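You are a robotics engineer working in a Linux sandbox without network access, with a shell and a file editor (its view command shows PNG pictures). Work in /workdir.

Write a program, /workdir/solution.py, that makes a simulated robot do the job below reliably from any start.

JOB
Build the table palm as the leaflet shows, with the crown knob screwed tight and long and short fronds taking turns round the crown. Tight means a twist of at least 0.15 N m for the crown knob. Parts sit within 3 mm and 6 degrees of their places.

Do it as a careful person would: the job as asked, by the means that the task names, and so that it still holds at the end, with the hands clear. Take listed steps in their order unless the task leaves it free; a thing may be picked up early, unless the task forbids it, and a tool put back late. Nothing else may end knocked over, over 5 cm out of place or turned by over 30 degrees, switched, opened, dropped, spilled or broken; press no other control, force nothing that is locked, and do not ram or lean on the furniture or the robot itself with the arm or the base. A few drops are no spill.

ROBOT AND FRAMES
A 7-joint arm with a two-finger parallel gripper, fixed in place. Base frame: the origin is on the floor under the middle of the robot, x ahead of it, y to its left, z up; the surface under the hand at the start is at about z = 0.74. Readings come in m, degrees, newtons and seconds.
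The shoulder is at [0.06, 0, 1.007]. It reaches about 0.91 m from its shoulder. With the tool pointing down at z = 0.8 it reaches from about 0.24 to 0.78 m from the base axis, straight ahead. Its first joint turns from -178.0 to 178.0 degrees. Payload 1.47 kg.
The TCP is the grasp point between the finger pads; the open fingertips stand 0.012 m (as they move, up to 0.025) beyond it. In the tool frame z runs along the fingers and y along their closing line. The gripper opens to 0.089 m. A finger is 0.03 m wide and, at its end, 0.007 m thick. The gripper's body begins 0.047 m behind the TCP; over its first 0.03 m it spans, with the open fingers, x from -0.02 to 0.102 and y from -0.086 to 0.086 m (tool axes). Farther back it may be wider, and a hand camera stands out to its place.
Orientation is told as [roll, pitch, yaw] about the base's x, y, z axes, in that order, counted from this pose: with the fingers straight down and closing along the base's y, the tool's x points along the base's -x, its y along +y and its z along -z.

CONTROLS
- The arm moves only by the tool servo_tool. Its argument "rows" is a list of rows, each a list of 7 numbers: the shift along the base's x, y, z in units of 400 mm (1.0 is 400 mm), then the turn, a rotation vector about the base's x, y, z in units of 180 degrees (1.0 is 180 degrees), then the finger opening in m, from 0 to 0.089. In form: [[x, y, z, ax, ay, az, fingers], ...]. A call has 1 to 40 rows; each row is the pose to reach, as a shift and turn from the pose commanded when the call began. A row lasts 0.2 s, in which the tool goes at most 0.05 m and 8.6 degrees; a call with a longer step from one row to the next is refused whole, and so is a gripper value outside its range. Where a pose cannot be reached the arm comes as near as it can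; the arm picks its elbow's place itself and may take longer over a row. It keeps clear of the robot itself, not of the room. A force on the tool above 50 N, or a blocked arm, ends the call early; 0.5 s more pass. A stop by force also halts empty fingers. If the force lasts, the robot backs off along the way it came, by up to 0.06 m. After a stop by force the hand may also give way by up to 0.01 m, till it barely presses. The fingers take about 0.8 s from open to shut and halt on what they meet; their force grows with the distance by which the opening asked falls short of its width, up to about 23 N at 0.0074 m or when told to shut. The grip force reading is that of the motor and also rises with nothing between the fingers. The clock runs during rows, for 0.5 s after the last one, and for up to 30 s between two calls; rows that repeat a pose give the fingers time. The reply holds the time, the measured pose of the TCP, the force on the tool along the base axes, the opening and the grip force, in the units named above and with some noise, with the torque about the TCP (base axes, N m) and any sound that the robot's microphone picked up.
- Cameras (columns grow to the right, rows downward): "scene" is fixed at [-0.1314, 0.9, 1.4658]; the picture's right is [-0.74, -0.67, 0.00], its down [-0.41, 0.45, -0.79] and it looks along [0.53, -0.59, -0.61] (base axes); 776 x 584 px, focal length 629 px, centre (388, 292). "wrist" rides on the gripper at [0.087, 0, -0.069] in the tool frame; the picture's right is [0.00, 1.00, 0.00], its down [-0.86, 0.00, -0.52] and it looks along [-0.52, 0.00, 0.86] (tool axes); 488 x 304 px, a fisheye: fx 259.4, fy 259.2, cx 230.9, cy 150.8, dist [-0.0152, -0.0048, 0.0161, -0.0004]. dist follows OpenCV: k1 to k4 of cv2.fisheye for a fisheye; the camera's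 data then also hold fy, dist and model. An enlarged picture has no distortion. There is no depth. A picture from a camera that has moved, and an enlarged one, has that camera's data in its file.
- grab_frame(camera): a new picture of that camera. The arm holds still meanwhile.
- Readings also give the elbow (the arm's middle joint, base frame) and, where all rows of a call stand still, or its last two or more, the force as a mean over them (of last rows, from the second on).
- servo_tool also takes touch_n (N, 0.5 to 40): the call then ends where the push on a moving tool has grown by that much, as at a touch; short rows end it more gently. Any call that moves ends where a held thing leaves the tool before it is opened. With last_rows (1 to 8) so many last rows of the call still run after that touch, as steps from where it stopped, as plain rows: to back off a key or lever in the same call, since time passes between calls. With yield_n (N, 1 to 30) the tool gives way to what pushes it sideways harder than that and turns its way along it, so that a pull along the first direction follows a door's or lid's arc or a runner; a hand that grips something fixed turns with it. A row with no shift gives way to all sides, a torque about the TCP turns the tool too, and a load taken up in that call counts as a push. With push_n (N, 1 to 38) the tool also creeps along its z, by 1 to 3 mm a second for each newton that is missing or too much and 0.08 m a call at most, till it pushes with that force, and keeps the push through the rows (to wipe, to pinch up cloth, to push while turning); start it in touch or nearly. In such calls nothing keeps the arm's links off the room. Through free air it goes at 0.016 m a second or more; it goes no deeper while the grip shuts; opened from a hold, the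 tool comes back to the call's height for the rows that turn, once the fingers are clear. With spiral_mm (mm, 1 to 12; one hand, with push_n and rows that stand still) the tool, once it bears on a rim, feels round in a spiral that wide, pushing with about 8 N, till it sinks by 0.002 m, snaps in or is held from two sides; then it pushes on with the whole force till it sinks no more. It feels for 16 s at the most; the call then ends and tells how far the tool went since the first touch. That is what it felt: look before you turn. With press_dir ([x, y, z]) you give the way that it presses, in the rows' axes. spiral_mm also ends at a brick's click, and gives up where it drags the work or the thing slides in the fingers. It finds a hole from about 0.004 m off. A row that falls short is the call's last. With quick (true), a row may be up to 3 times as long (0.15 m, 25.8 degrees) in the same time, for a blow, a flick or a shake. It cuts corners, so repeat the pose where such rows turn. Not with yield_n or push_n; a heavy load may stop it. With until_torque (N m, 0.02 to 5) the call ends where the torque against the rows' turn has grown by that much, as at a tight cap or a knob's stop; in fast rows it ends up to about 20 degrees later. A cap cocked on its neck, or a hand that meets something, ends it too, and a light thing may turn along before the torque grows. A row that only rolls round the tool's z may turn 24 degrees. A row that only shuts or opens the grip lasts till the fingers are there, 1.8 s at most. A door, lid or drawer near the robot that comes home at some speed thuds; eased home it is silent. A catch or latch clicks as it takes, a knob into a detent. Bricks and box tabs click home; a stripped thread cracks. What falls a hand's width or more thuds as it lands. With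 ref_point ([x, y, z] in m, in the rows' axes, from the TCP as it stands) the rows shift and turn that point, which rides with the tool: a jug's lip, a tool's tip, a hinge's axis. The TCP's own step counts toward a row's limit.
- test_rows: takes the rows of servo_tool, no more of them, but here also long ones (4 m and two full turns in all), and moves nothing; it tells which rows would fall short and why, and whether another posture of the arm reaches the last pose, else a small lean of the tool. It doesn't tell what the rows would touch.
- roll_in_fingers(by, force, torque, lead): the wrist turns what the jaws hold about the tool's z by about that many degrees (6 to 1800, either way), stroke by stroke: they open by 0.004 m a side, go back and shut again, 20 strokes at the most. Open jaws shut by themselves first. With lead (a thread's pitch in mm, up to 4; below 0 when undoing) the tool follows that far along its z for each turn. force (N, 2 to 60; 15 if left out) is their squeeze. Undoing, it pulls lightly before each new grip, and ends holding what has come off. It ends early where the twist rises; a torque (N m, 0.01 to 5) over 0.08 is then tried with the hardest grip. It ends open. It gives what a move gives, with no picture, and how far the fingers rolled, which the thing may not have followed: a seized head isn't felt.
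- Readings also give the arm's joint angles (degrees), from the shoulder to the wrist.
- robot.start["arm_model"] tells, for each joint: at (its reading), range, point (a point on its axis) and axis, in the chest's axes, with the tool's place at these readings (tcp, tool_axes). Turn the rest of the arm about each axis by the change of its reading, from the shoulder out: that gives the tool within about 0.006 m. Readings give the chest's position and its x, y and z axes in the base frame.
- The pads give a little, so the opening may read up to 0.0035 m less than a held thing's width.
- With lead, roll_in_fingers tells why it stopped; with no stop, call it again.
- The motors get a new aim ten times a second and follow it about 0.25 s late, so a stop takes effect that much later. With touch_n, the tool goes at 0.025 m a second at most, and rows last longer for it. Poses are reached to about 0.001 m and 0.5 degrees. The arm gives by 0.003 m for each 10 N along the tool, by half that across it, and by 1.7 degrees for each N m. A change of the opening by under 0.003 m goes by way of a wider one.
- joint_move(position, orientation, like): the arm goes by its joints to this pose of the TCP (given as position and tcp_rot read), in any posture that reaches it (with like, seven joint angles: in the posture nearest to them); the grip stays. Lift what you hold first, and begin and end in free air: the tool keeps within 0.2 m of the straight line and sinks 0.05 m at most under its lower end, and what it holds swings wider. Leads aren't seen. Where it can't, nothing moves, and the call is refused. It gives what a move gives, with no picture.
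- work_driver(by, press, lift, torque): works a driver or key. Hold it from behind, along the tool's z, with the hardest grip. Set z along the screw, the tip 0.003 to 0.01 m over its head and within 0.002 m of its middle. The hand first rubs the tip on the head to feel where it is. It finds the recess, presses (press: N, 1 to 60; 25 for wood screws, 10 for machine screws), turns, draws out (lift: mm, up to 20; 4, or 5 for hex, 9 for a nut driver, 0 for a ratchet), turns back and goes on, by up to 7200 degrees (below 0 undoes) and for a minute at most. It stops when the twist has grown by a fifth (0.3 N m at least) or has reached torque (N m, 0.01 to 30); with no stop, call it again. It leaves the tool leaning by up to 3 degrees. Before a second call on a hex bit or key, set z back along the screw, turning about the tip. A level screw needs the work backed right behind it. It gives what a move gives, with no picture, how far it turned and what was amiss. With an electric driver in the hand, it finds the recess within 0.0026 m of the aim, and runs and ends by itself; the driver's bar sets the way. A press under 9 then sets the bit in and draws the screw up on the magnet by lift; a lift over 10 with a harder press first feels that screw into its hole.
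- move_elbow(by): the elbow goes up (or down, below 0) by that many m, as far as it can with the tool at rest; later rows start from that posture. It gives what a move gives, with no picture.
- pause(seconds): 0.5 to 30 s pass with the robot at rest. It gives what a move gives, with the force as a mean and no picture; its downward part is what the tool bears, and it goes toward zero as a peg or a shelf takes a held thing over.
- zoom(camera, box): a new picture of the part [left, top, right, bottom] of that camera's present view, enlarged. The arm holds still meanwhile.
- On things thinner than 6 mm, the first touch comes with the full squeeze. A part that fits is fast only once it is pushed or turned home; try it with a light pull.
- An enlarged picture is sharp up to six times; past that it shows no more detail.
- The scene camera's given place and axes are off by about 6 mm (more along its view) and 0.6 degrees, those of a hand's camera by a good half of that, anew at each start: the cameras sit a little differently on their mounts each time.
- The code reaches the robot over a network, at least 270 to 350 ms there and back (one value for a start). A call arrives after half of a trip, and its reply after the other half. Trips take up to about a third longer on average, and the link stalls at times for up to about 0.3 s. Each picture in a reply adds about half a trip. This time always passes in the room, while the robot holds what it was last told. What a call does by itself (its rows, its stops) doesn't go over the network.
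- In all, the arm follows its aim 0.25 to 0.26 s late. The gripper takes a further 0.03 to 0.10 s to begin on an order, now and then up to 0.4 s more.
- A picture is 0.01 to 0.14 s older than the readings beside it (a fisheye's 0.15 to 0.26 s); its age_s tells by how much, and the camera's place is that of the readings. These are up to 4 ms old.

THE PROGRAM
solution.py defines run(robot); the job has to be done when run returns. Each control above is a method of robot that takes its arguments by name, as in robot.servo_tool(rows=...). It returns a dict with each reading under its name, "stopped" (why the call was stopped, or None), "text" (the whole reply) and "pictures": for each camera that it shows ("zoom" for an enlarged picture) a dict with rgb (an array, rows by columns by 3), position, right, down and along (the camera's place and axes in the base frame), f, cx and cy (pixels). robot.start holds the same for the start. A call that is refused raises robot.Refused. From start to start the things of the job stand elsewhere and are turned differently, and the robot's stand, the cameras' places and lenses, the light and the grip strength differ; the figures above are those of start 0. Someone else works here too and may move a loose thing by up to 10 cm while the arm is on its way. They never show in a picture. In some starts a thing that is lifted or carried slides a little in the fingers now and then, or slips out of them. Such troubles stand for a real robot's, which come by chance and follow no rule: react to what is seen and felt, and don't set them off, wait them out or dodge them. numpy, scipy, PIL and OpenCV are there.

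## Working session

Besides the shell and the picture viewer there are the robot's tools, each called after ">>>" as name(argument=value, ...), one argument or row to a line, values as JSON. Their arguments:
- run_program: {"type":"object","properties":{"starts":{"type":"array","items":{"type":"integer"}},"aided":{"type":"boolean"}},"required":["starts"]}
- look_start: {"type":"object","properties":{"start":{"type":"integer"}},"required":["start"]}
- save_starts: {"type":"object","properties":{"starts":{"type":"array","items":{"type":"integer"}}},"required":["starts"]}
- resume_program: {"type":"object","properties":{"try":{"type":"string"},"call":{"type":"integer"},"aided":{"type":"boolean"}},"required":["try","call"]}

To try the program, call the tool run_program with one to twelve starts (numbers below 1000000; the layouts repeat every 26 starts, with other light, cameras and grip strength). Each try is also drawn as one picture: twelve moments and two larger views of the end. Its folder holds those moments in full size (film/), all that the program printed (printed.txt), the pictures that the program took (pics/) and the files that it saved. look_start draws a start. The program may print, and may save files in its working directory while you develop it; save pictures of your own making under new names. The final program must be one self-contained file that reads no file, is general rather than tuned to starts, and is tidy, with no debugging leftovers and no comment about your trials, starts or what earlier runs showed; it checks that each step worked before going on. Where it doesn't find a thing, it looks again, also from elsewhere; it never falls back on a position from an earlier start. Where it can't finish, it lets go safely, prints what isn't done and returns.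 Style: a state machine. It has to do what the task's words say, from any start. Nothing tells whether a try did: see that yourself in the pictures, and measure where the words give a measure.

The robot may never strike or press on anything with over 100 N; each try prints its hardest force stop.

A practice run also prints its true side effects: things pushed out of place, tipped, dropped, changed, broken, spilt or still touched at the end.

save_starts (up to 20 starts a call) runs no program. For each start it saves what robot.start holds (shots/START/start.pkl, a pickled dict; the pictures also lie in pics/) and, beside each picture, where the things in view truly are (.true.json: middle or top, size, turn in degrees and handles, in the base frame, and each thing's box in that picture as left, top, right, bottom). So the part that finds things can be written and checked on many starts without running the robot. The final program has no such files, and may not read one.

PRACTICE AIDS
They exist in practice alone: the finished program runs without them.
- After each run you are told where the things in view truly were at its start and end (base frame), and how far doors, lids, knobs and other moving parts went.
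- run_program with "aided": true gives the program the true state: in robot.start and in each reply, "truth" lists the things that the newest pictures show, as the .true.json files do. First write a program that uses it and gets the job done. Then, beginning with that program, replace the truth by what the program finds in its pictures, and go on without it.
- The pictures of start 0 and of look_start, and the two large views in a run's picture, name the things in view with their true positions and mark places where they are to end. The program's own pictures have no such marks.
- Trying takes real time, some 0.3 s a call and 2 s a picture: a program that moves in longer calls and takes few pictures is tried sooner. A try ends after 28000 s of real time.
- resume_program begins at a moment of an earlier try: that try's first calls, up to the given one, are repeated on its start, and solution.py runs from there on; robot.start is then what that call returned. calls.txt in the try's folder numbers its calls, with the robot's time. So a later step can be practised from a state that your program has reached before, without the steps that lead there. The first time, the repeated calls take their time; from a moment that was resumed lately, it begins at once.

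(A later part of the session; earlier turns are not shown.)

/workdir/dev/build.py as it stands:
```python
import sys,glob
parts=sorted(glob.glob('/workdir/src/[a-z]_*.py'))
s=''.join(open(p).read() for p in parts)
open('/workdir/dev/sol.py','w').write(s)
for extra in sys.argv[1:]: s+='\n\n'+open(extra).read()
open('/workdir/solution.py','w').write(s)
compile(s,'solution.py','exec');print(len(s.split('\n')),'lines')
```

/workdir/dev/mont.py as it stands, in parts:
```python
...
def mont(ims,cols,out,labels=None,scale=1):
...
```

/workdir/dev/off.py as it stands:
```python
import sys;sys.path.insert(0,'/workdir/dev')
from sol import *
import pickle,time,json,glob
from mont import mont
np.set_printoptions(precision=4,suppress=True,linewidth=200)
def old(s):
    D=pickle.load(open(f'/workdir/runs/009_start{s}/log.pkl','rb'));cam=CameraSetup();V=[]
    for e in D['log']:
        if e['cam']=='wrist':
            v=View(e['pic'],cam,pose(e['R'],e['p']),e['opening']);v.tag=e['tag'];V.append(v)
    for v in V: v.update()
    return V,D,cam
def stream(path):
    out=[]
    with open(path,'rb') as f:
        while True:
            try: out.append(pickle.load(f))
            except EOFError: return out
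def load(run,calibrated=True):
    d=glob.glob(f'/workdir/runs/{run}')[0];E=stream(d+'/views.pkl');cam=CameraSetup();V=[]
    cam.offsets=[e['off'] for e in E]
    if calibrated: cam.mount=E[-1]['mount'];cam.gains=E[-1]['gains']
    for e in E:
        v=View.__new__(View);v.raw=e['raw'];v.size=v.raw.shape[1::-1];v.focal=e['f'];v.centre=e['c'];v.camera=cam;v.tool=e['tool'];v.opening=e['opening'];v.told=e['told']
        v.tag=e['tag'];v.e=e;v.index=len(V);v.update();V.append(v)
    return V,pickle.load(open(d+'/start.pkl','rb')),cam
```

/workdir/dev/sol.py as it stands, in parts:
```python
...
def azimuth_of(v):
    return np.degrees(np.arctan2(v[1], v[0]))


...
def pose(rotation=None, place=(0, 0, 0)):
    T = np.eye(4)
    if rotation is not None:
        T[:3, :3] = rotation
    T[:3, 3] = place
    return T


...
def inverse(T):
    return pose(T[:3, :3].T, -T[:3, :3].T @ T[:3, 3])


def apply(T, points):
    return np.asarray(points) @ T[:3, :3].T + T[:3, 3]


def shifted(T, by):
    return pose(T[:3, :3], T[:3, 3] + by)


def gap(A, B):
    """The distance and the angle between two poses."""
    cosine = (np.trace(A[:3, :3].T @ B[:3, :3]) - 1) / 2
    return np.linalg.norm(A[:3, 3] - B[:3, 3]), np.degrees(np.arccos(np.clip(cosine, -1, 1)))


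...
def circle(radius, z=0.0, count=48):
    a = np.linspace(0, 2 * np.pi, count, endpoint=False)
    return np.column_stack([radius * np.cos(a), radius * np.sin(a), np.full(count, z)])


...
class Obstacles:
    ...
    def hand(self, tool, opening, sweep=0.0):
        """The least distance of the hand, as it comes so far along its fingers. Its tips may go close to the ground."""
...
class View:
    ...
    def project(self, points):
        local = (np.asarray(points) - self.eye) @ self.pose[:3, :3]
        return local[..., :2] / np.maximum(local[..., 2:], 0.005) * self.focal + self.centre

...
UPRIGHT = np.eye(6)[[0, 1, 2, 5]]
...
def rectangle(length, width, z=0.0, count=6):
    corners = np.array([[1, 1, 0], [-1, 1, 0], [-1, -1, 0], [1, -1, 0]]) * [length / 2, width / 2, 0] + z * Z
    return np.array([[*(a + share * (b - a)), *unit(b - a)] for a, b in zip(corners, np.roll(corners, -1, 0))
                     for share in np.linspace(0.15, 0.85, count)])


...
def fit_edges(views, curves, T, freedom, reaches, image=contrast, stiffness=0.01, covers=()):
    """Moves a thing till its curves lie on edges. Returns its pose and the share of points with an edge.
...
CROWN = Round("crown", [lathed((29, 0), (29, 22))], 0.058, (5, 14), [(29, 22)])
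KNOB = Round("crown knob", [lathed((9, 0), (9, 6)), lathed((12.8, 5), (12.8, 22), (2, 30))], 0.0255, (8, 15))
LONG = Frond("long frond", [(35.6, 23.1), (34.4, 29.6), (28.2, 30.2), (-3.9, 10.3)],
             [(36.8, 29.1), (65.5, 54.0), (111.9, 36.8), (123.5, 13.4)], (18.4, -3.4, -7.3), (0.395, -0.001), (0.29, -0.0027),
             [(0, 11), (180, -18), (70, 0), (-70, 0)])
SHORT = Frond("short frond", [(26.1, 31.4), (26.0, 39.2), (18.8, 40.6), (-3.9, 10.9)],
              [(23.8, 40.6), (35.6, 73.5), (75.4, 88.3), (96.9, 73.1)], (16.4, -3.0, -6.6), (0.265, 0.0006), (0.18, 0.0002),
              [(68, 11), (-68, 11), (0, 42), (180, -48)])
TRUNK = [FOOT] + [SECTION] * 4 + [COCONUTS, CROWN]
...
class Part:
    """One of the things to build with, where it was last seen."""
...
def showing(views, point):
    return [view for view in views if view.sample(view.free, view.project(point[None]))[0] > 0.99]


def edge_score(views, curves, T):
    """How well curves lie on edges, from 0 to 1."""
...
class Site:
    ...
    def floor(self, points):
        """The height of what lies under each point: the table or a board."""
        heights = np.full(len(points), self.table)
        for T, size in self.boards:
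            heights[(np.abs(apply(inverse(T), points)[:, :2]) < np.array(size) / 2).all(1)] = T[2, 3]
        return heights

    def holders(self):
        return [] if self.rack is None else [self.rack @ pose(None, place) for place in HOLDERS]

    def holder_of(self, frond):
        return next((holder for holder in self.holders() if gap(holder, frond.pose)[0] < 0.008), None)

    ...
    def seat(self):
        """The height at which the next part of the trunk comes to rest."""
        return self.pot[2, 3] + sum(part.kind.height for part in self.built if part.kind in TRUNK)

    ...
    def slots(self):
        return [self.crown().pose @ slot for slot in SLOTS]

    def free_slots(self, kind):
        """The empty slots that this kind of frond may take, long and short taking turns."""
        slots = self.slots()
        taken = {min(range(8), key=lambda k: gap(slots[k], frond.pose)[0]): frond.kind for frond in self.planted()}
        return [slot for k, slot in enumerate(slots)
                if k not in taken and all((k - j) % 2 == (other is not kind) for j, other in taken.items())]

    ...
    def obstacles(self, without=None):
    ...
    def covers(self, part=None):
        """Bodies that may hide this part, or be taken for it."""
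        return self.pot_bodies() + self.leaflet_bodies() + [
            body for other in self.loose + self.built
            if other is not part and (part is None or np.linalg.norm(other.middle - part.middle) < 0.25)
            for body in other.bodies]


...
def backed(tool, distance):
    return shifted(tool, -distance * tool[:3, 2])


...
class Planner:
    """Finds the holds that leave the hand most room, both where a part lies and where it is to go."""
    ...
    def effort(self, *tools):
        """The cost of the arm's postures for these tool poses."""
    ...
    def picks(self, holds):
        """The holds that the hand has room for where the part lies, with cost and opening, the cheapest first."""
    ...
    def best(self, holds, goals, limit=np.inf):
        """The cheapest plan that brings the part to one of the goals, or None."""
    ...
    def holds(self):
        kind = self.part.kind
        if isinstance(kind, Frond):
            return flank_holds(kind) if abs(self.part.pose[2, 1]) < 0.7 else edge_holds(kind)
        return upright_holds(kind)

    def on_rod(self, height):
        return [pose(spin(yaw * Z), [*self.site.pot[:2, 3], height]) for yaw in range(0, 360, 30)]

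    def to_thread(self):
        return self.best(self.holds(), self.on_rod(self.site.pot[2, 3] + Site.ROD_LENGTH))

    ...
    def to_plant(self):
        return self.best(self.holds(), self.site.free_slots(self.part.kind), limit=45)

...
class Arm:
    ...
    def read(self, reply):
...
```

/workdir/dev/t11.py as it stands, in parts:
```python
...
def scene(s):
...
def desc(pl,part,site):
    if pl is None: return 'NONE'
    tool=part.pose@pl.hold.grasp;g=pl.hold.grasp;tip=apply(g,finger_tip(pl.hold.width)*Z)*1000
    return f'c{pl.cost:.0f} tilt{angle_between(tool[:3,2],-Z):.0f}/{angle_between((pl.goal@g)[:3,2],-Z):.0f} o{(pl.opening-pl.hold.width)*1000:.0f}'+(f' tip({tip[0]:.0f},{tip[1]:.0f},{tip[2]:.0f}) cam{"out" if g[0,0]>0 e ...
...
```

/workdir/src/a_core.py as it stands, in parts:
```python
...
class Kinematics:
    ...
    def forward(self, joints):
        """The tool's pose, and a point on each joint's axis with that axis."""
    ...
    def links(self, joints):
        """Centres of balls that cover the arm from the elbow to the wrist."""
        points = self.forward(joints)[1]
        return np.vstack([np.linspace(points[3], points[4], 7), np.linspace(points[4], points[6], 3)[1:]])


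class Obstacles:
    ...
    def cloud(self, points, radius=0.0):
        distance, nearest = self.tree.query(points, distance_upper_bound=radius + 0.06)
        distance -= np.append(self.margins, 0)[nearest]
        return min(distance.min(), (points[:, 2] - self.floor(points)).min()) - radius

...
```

```bash
cd /workdir; python - <<'E'
p='src/a_core.py'; s=open(p).read()
s=s.replace('''        """Centres of balls that cover the arm from the elbow to the wrist."""
        points = self.forward(joints)[1]
        return np.vstack([np.linspace(points[3], points[4], 7), np.linspace(points[4], points[6], 3)[1:]])''',
'''        """Centres of balls that cover the arm from the elbow to the wrist. Near its base the arm minds itself."""
        points = self.forward(joints)[1]
        balls = np.vstack([np.linspace(points[3], points[4], 7), np.linspace(points[4], points[6], 3)[1:]])
        return balls[np.linalg.norm(balls[:, :2] - self.shoulder[:2], axis=1) > 0.165]''')
s=s.replace('''        distance -= np.append(self.margins, 0)[nearest]
        return min(distance.min(), (points[:, 2] - self.floor(points)).min()) - radius''','''        distance -= np.append(self.margins, 0)[nearest]
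        return np.minimum(distance, points[:, 2] - self.floor(points)).min(initial=1.0) - radius''')
open(p,'w').write(s)
E
python dev/build.py; cd dev; export OMP_NUM_THREADS=1 OPENBLAS_NUM_THREADS=1; (timeout 550 python t11.py 0 2 4 5 6 > a.txt 2>&1 & timeout 550 python t11.py 8 9 10 11 12 > b.txt 2>&1; wait); cat a.txt b.txt | grep -v " H c[0-9] \| H c1[0-4]"
```

```text
1493 lines
0 46s long  r0.54 up-0.9 NONE park NONE move c5 tilt6/6 o16 tip(8,0,17) camin zx-0.3
   short r0.27 up0.4 NONE park NONE move c19 tilt26/26 o16 tip(20,-2,32) camin zx-0.0
   short r0.47 up0.3 NONE park c17 tilt25/66 o16 tip(15,-2,25) camout zx-0.3 move c13 tilt18/18 o16 tip(15,-5,25) camin zx-0.1
2 68s crown r0.21 up1.0 NONE park  move c4 tilt20/20 o16
   long  r0.43 up1.0 c4 tilt10/0 o16 tip(15,0,9) camin zx0.0
   long  r0.60 up-1.0 NONE park NONE move c4 tilt11/11 o16 tip(9,0,17) camout zx-0.2
   short r0.33 up0.3 NONE park c15 tilt29/66 o16 tip(14,-4,23) camout zx-0.3 move c13 tilt29/29 o16 tip(11,-5,19) camout zx-0.3
4 46s long  r0.59 up1.0 c3 tilt23/10 o16 tip(19,0,8) camout zx-0.2
   short r0.67 up0.4 NONE park c19 tilt40/58 o16 tip(11,4,19) camin zx-0.4 move c15 tilt28/28 o16 tip(15,-2,25) camin zx-0.1
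   short r0.46 up0.2 NONE park c16 tilt35/58 o16 tip(16,-4,27) camout zx-0.4 move c15 tilt17/17 o16 tip(17,-3,28) camout zx-0.2
5 41s long  r0.47 up1.0 c4 tilt30/20 o16 tip(13,0,9) camout zx-0.3
   long  r0.56 up1.0 c5 tilt29/20 o16 tip(13,0,9) camout zx-0.3
   long  r0.23 up1.0 c6 tilt31/20 o16 tip(13,0,9) camin zx-0.3
6 50s long  r0.27 up1.0 c4 tilt21/10 o16 tip(14,0,9) camout zx-0.2
   long  r0.60 up1.0 c4 tilt30/20 o16 tip(13,0,9) camin zx-0.3
   long  r0.45 up-0.9 NONE park NONE move c4 tilt8/8 o16 tip(8,0,17) camout zx-0.3
   short r0.37 up0.4 NONE park c20 tilt45/51 o9 tip(11,5,20) camout zx-0.4 move c19 tilt45/45 o9 tip(11,5,20) camout zx-0.4
   short r0.63 up0.4 NONE park NONE move c15 tilt28/28 o16 tip(15,-2,25) camin zx-0.1
   short r0.47 H c22 tilt26/30 o16 tip(22,0,21) camout zx0.5
8 59s long  r0.53 up1.0 c4 tilt13/0 o16 tip(15,0,9) camin zx0.0
   long  r0.32 up1.0 c3 tilt24/10 o16 tip(19,0,8) camout zx-0.2
   short r0.36 up0.5 NONE park c23 tilt36/66 o9 tip(13,0,22) camout zx-0.3 move c17 tilt32/32 o16 tip(15,-2,25) camin zx-0.1
   short r0.41 H c17 tilt26/30 o16 tip(22,0,21) camout zx0.5
9 42s long  r0.40 up-0.9 NONE park NONE move c4 tilt7/7 o16 tip(8,0,17) camout zx-0.3
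   long  r0.55 up1.0 c4 tilt3/0 o16 tip(15,0,9) camin zx0.0
   short r0.32 up0.4 NONE park c17 tilt29/66 o16 tip(13,0,22) camout zx-0.3 move c15 tilt24/24 o16 tip(15,-2,25) camout zx-0.2
10 40s long  r0.47 up1.0 c4 tilt33/20 o16 tip(13,0,9) camout zx-0.3
   long  r0.60 up-1.0 NONE park NONE move c4 tilt10/10 o16 tip(9,0,17) camout zx-0.2
   short r0.24 up0.6 NONE park NONE move NONE
11 41s long  r0.29 up1.0 c4 tilt13/0 o16 tip(15,0,9) camout zx0.0
   long  r0.31 up1.0 c5 tilt38/30 o16 tip(12,0,9) camout zx-0.5
   long  r0.42 up1.0 c4 tilt30/20 o16 tip(17,0,7) camout zx-0.3
   long  r0.54 up1.0 c8 tilt13/0 o16 tip(25,0,12) camin zx0.0
   short r0.59 up0.4 NONE park c21 tilt45/51 o9 tip(11,5,20) camin zx-0.4 move c15 tilt25/25 o16 tip(15,-2,25) camin zx-0.1
   short r0.21 up0.4 NONE park c21 tilt34/66 o16 tip(13,0,22) camout zx-0.3 move c16 tilt30/30 o16 tip(15,-2,25) camout zx-0.2
12 50s long  r0.31 up1.0 c4 tilt23/10 o16 tip(14,0,9) camout zx-0.2
   long  r0.56 up1.0 c4 tilt22/10 o16 tip(14,0,9) camout zx-0.2
   short r0.43 up0.3 NONE park c18 tilt26/66 o16 tip(15,-2,25) camout zx-0.3 move c13 tilt17/17 o16 tip(15,-5,25) camout zx-0.1
   short r0.45 H NONE park c13 tilt26/30 o16 tip(27,0,12) camin zx0.5 move c12 tilt26/26 o16 tip(27,0,12) camin zx0.5
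```

```bash
cd /workdir/dev; cat > t12.py <<'E'
from t11 import *
site,arm,V,st=scene(2)
part=[p for p in site.loose if p.kind is CROWN][0];P=Planner(arm,site,part,[]);print(part.pose[:3,3],site.pot[:3,3])
K=arm.joints_model
for kind in TRUNK[:-1]: site.built.append(Part(kind,pose(None,[*site.pot[:2,3],site.seat()])))
P=Planner(arm,site,part,[])
pk=P.picks(P.holds())
for c,o,h in pk[::14]:
    tool=part.pose@h.grasp;g=P.on_rod(.962)
    print(round(c,1),round(P.effort(tool,backed(tool,.055)),1),[round(P.obstacles.hand(x@h.grasp,h.width+.008,.055),3) for x in g[::4]],[round(P.effort(x@h.grasp,shifted(x@h.grasp,.06*Z)),1) for x in g[::2]])
print(desc(P.to_thread(),part,site))
site,arm,V,st=scene(12);K=arm.joints_model
for kind in TRUNK+[KNOB]: site.built.append(Part(kind,pose(None,[*site.pot[:2,3],site.seat()])))
print(site.pot[:3,3],azimuth_of(site.pot[:3,3]-site.shoulder))
S=site.slots();part=[p for p in site.loose if p.kind is SHORT and site.holder_of(p) is not None][-1];site.loose=[part];base=list(site.built)
for k in range(8):
    site.built=base+[Part(LONG if (j-k)%2 else SHORT,S[j]) for j in range(8) if j!=k]
    P=Planner(arm,site,part,[]);print(k*45,desc(P.to_plant(),part,site))
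E
python t12.py
```

```text
[0.241  0.1981 0.7392] [0.5767 0.0681 0.778 ]
0.8 3.5 [np.float64(0.03), np.float64(0.03), np.float64(0.03)] [np.float64(0.1), np.float64(0.4), np.float64(0.9), np.float64(11.7), np.float64(1.1), np.float64(0.6)]
1.0 3.3 [np.float64(0.03), np.float64(0.03), np.float64(0.03)] [np.float64(0.4), np.float64(0.9), np.float64(11.7), np.float64(1.1), np.float64(0.6), np.float64(0.1)]
2.0 inf [0.03, 0.03, 0.03] [np.float64(0.2), np.float64(0.8), np.float64(1.2), np.float64(2.1), np.float64(0.9), np.float64(0.4)]
2.0 inf [0.03, 0.03, 0.03] [np.float64(1.3), np.float64(0.8), np.float64(0.3), np.float64(0.2), np.float64(0.6), np.float64(1.2)]
2.3 0.8 [0.03, 0.03, 0.03] [np.float64(0.8), np.float64(1.3), np.float64(1.2), np.float64(0.6), np.float64(0.2), np.float64(0.3)]
2.3 1.5 [0.03, 0.03, 0.03] [np.float64(0.9), inf, np.float64(1.0), np.float64(0.5), np.float64(0.1), np.float64(0.4)]
3.2 1.4 [0.03, 0.03, 0.03] [np.float64(6.6), np.float64(1.2), np.float64(0.7), np.float64(0.1), np.float64(0.6), np.float64(1.1)]
3.3 4.6 [0.03, 0.03, 0.03] [np.float64(1.1), np.float64(6.6), np.float64(1.2), np.float64(0.7), np.float64(0.1), np.float64(0.6)]
3.4 0.2 [0.03, 0.03, 0.03] [np.float64(0.5), np.float64(1.0), np.float64(11.3), np.float64(0.8), np.float64(0.4), np.float64(0.1)]
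4.4 1.4 [np.float64(0.03), np.float64(0.03), np.float64(0.03)] [np.float64(1.3), np.float64(2.5), np.float64(1.1), np.float64(0.7), np.float64(0.5), np.float64(0.9)]
4.7 10.6 [np.float64(0.03), np.float64(0.03), np.float64(0.03)] [np.float64(1.2), np.float64(0.7), np.float64(0.2), np.float64(0.8), np.float64(1.3), inf]
5.7 2.0 [np.float64(0.03), np.float64(0.03), np.float64(0.03)] [np.float64(0.9), np.float64(0.5), np.float64(0.9), np.float64(1.2), inf, np.float64(1.3)]
c3 tilt10/10 o16
[0.5034 0.1822 0.778 ] 22.346957155544274
0 c9 tilt15/10 o16 tip(8,0,19) camout zx-0.2
45 c9 tilt15/10 o16 tip(8,0,19) camout zx-0.2
90 c9 tilt15/10 o16 tip(8,0,19) camout zx-0.2
135 c10 tilt15/10 o16 tip(8,0,19) camout zx-0.2
180 c10 tilt15/10 o16 tip(8,0,19) camout zx-0.2
225 c10 tilt15/10 o16 tip(8,0,19) camout zx-0.2
270 c9 tilt15/10 o16 tip(8,0,19) camout zx-0.2
315 c9 tilt15/10 o16 tip(8,0,19) camout zx-0.2
```

```bash
cd /workdir/dev; cat > t12.py <<'E'
from t11 import *
for s,stop in ((2,6),(12,15)):
    site,arm,V,st=scene(s);K=arm.joints_model
    for n,kind in enumerate(TRUNK+[KNOB]+[LONG]*4+[SHORT]*4):
        c=[p for p in site.loose if p.kind is kind]
        part=max(c,key=lambda p:site.holder_of(p) is None)
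        if n==stop: break
        site.loose.remove(part)
        site.built.append(Part(kind,site.free_slots(kind)[0] if isinstance(kind,Frond) else pose(None,[*site.pot[:2,3],site.seat()])))
    P=Planner(arm,site,part,[]);pk=P.picks(P.holds());print(len(pk),part.pose[:3,3],[p.kind.name for p in site.loose])
    g=P.on_rod(.962) if s==2 else site.free_slots(SHORT)
    print(desc(P.best(P.holds(),g),part,site))
    for c,o,h in pk[::len(pk)//8]:
        tool=part.pose@h.grasp
        print(round(c,1),round(P.effort(tool,backed(tool,.055)),1),np.array([P.obstacles.hand(x@h.grasp,h.width+.008,.055) for x in g[::4]]),np.array([P.effort(x@h.grasp,shifted(x@h.grasp,.06*Z)) for x in g[::2]]).round(1))
E
python t12.py
```

```text
165 [0.241  0.1981 0.7392] ['crown', 'crown knob', 'long frond', 'short frond', 'long frond', 'short frond', 'short frond', 'long frond', 'long frond', 'short frond']
c3 tilt10/10 o16
0.8 3.5 [0.0297 0.0297 0.0297] [ 0.1  0.4  0.9 11.7  1.1  0.6]
1.2 3.6 [0.0297 0.0297 0.0297] [0.8 1.4 1.2 0.7 0.2 0.3]
2.0 11.8 [0.03 0.03 0.03] [inf 0.9 0.4 0.1 0.5 1. ]
2.3 11.8 [0.03 0.03 0.03] [0.6 1.1 8.5 1.  0.5 0.1]
3.2 0.1 [0.03 0.03 0.03] [ 0.4  0.8 11.4  1.   0.5  0.1]
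3.3 4.6 [0.03 0.03 0.03] [1.1 6.6 1.2 0.7 0.1 0.6]
4.4 inf [0.0299 0.0299 0.0299] [0.2 0.7 1.2 inf 1.3 0.8]
4.7 10.6 [0.0299 0.0299 0.0299] [1.2 0.7 0.2 0.8 1.3 inf]
5.9 13.3 [0.0297 0.0297 0.0297] [1.2 0.9 0.5 0.9 1.3 inf]
244 [ 0.3192 -0.038   0.7673] ['short frond']
c9 tilt15/10 o16 tip(8,0,19) camout zx-0.2
2.3 0.2 [-0.0001] [0.5]
2.7 inf [0.0008] [0.7]
3.1 14.3 [0.0008] [1.]
3.4 inf [-0.0048] [1.]
3.6 inf [-0.0132] [0.9]
4.2 0.3 [-0.0014] [0.5]
5.2 inf [-0.0131] [0.9]
8.4 inf [-0.0032] [0.7]
13.3 inf [-0.0082] [inf]
```

```bash
cd /workdir/dev; cat > t12.py <<'E'
from t11 import *
site,arm,V,st=scene(2)
for kind in TRUNK:
    c=[p for p in site.loose if p.kind is kind];part=max(c,key=lambda p:site.holder_of(p) is None);P=Planner(arm,site,part,[])
    pl=P.to_thread();print(kind.name,desc(pl,part,site),len(P.picks(P.holds())))
    site.loose.remove(part);site.built.append(Part(kind,pose(None,[*site.pot[:2,3],site.seat()])))
E
python t12.py; OMP_NUM_THREADS=1 OPENBLAS_NUM_THREADS=1 timeout 20 python t12.py | tail -1; sed -n '/def best/,/return best/p' sol.py
```

```text
trunk foot c2 tilt0/0 o16 168
trunk section c1 tilt0/0 o16 153
trunk section c1 tilt0/0 o16 168
trunk section c1 tilt0/0 o16 168
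trunk section c4 tilt10/10 o16 160
coconut ring c2 tilt0/0 o16 168
crown c3 tilt10/10 o16 165
crown c3 tilt10/10 o16 165
    def best(self, holds, goals, limit=np.inf):
        """The cheapest plan that brings the part to one of the goals, or None."""
        surroundings = [self.obstacles.within(goal[:3, 3], 0.28) for goal in goals]
        best, tried = None, 0
        for cost, opening, hold in self.picks(holds):
            if cost >= limit or tried > 40:
                break
            ends = [(tightness(around.hand(goal @ hold.grasp, hold.width + RELEASE, self.APPROACH)), goal)
                    for goal, around in zip(goals, surroundings) if (goal @ hold.grasp)[2, 2] < -0.3]
            ends = sorted((end for end in ends if cost + end[0] < limit), key=lambda end: end[0])
            if not ends:
                continue
            tool = self.part.pose @ hold.grasp
            cost += self.effort(tool, backed(tool, self.APPROACH))
            tried += 0.1
            for extra, goal in ends:
                if cost + extra < limit - 1:
                    end = goal @ hold.grasp
                    total = cost + extra + self.effort(end, shifted(end, 0.06 * Z))
                    tried += 0.1
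                    if total < limit:
                        best, limit = Plan(hold, opening, goal, total), total
        return best
```

```bash
cd /workdir/dev; cat > t13.py <<'E'
from t11 import *
E_=np.vstack([rectangle(.024,.024,count=8),rectangle(.009,.006,count=5)])
ims=[]
for s in (0,1,3,4,8,11):
    site,arm,V,st=scene(s);out=[]
    for k,h in enumerate(site.holders()):
        fr=[p for p in site.loose if gap(p.pose,h)[0]<.012]
        if fr: out.append(f'F{k}'+str(((inverse(h)@fr[0].pose)[:3,3]*1000).round(1)));continue
        vs=[v for v in showing(V[19:]+V[:11],h[:3,3])]
        T,sup=fit_edges(vs,E_,h,UPRIGHT,(.003,.002,.001),covers=site.covers())
        d=inverse(h)@T;out.append(f'H{k}{(d[:3,3]*1000).round(1)} {azimuth_of(d[:3,0]):.1f} s{sup:.2f} n{len(vs)}')
        v=min(vs,key=lambda v:np.linalg.norm(v.eye-h[:3,3])/v.focal);px=v.project(apply(T,E_[:,:3]));c=px.mean(0);r=np.ptp(px,axis=0).max()*.8
        M=np.column_stack([np.eye(2),r-c])*110/r;im=cv2.warpAffine(v.raw,M,(220,220),flags=cv2.INTER_CUBIC)
        for q in px@M[:,:2].T+M[:,2]: cv2.circle(im,tuple(q.round().astype(int)),1,(255,0,0),-1)
        ims.append(im)
    print(s,round(azimuth_of(site.rack[:3,0]),1),' '.join(out))
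mont(ims,7,'/workdir/pics/m.png')
E
python t13.py
```

```text
0 -2.4 F0[5.2 1.  3.1] F1[5.  1.  3.7] F2[ 5.  -0.5  3.9] F3[4.9 0.6 5. ] H4[ 1.5 -0.3 -0.3] 0.3 s0.54 n6 F5[ 2.1 -0.2  3.2] H6[ 1.8  0.  -0.3] 0.5 s0.54 n8 H7[ 1.9 -0.  -0.1] -0.3 s0.57 n11
1 0.8 F0[5.  1.5 5.4] F1[5.1 1.  3.1] F2[4.4 0.2 3. ] H3[-2.1 -0.2 -0.2] 0.3 s0.31 n3 H4[ 1.6  0.3 -0.9] 0.3 s0.47 n10 F5[2.3 0.4 4.2] F6[2.9 0.1 3.3] F7[2.7 0.4 3.5]
3 4.6 F0[5.2 1.  2.3] F1[5.3 1.5 3. ] F2[4.3 1.3 4.1] F3[5.5 0.4 2.4] F4[3.1 0.5 3.3] F5[2.7 0.2 2.6] H6[ 1.8  0.  -0.1] -0.3 s0.45 n9 F7[2.4 0.4 4.5]
4 0.2 F0[5.4 1.2 3.6] F1[5.4 2.2 2.3] H2[-2.   0.1 -0.2] -0.7 s0.38 n4 F3[5.5 0.7 3.3] H4[ 1.7 -0.3 -0.2] -0.3 s0.59 n5 H5[ 1.9 -0.2 -0.2] 0.1 s0.63 n7 F6[ 1.8 -0.1  5. ] F7[ 2.8 -1.1  3.1]
8 0.1 F0[5.2 0.5 3.3] H1[-0.9 -0.1 -0.6] 1.5 s0.41 n3 F2[5.8 0.1 3.9] F3[ 5.2 -0.4  3.4] H4[ 1.1 -0.2 -0.3] -0.2 s0.61 n7 H5[ 1.6 -0.3 -0.6] 0.4 s0.50 n5 F6[2.  0.  4.4] F7[ 2.4 -0.1  3.4]
11 0.1 H0[-1.9  0.1 -0. ] 0.2 s0.45 n9 H1[0. 0. 0.] 0.0 s0.00 n5 H2[-2.  -0.1  0.1] 0.6 s0.39 n6 H3[-1.8 -0.   0.3] 0.3 s0.42 n5 H4[ 1.7  0.  -0. ] -0.3 s0.44 n7 F5[ 1.2 -0.1  6.1] F6[ 2.4 -0.6  2.9] H7[ 2.1 -0.2  0.1] 0.8 s0.51 n5
```

View /workdir/pics/m.png

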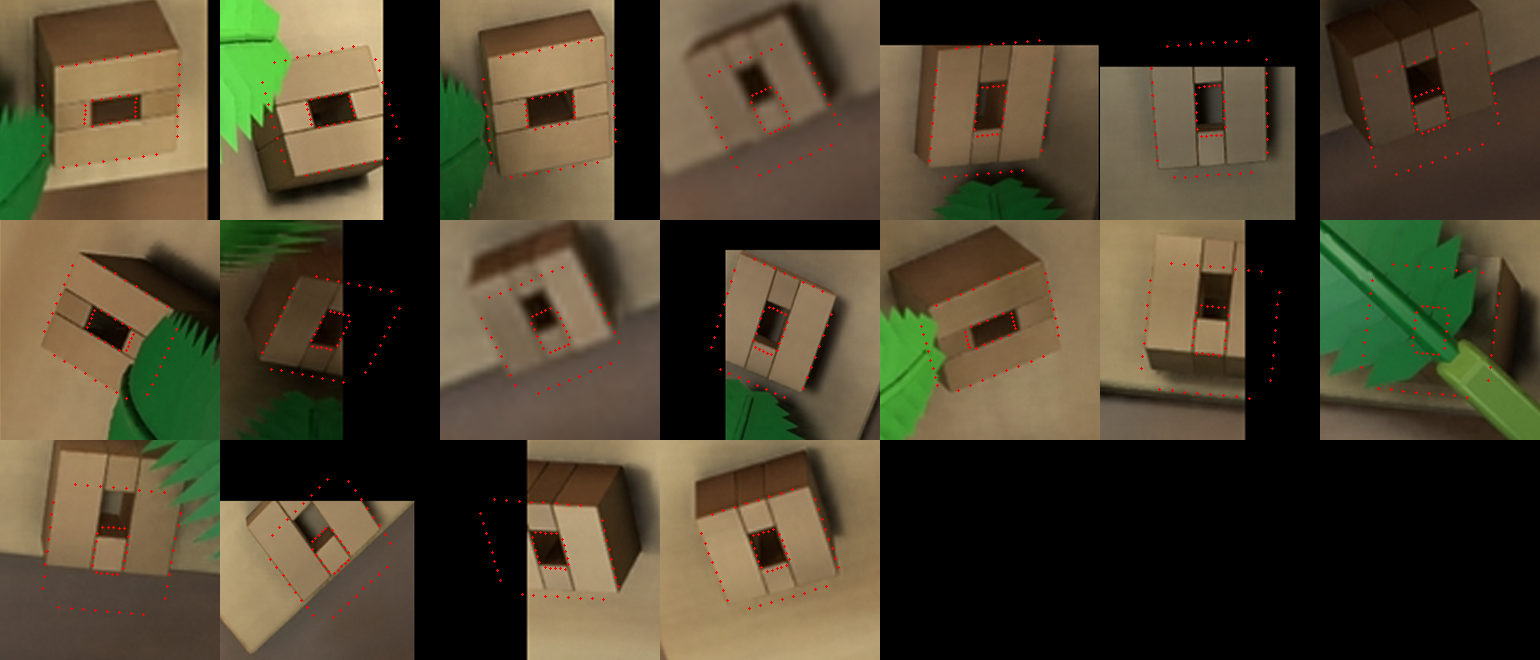

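```bash
cd /workdir/dev; cat > t13.py <<'E'
from t11 import *
data=[]
for s in (0,1,3,4,8,11,5,12):
    site,arm,V,st=scene(s)
    for k,h in enumerate(site.holders()):
        h=h@pose(None,[.005 if k<4 else .002,0,0])
        if any(gap(p.pose,h)[0]<.012 for p in site.loose): continue
        vs=showing(V[19:],h[:3,3])
        if len(vs)>=2: data.append((s,k,site,vs,h))
for L,W,l,w in ((.022,.024,.009,.006),(.021,.024,.009,.006),(.023,.024,.009,.006),(.022,.023,.009,.006),(.022,.022,.009,.006),(.022,.025,.009,.006),(.022,.024,.0086,.0056),(.022,.024,.0094,.0064),(.022,.024,.0082,.006)):
    E_=np.vstack([rectangle(L,W,count=8),rectangle(l,w,count=5)]);R=[]
    for s,k,site,vs,h in data:
        T,sup=fit_edges(vs,E_,h,UPRIGHT,(.002,.001,.0006),covers=site.covers());d=inverse(site.rack)@T;R.append([k,*(d[:3,3]*1000),sup,edge_score(vs,E_[:32],T),edge_score(vs,E_[32:],T)])
    R=np.array(R);print(L,W,l,w,R[:,4:].mean(0),R[R[:,0]<4,1].mean().round(1),R[R[:,0]>=4,1].mean().round(1),R[:,3].mean().round(1))
print(R.round(1))
E
python t13.py
```

```text
0.022 0.024 0.009 0.006 [0.6364 0.8715 0.9662] -134.3 5.5 15.7
0.021 0.024 0.009 0.006 [0.5748 0.8626 0.9679] -134.2 5.5 15.7
0.023 0.024 0.009 0.006 [0.5601 0.8327 0.9672] -134.3 5.3 15.7
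0.022 0.023 0.009 0.006 [0.4526 0.8447 0.9684] -134.2 5.5 15.7
0.022 0.022 0.009 0.006 [0.4025 0.7083 0.9684] -134.2 5.5 15.8
0.022 0.025 0.009 0.006 [0.4885 0.8341 0.9675] -134.3 5.5 15.7
0.022 0.024 0.0086 0.0056 [0.7072 0.8726 0.9666] -134.3 5.5 15.7
0.022 0.024 0.0094 0.0064 [0.522  0.8753 0.9654] -134.2 5.4 15.6
0.022 0.024 0.0082 0.006 [0.6582 0.8696 0.9667] -134.3 5.4 15.7
[[   4.     5.5  -97.9   15.6    0.8    0.9    1. ]
 [   6.     5.4   32.6   15.7    0.7    1.     1. ]
 [   7.     5.3   97.5   16.     0.6    0.9    1. ]
 [   4.     5.7  -97.2   15.2    0.6    0.9    1. ]
 [   6.     5.5   32.4   15.8    0.6    0.9    1. ]
 [   2.  -134.3   32.4   15.4    0.7    1.     1. ]
 [   4.     5.4  -97.9   15.8    0.7    0.8    1. ]
 [   5.     5.5  -32.8   15.8    0.8    0.9    1. ]
 [   4.     5.1  -97.7   15.8    0.7    0.9    1. ]
 [   0.  -134.3  -97.3   16.     0.7    0.9    1. ]
 [   1.  -134.5  -32.2   15.6    0.9    0.7    0.6]
 [   2.  -134.2   32.7   15.7    0.7    0.9    1. ]
 [   3.  -134.1   97.6   16.1    0.8    1.     1. ]
 [   4.     5.5  -97.4   16.     0.6    0.9    1. ]
 [   7.     5.5   97.8   15.2    0.8    0.8    1. ]
 [   0.  -134.8  -97.5   15.6    0.7    0.9    1. ]
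 [   3.  -134.    97.5   16.     0.     0.5    0.7]
 [   4.     5.2  -97.5   15.4    0.5    0.8    1. ]
 [   3.  -133.9   98.    15.6    0.8    1.     1. ]
 [   4.     5.5  -97.7   15.7    0.6    0.9    1. ]
 [   5.     5.7  -32.7   15.7    0.7    1.     1. ]]
```

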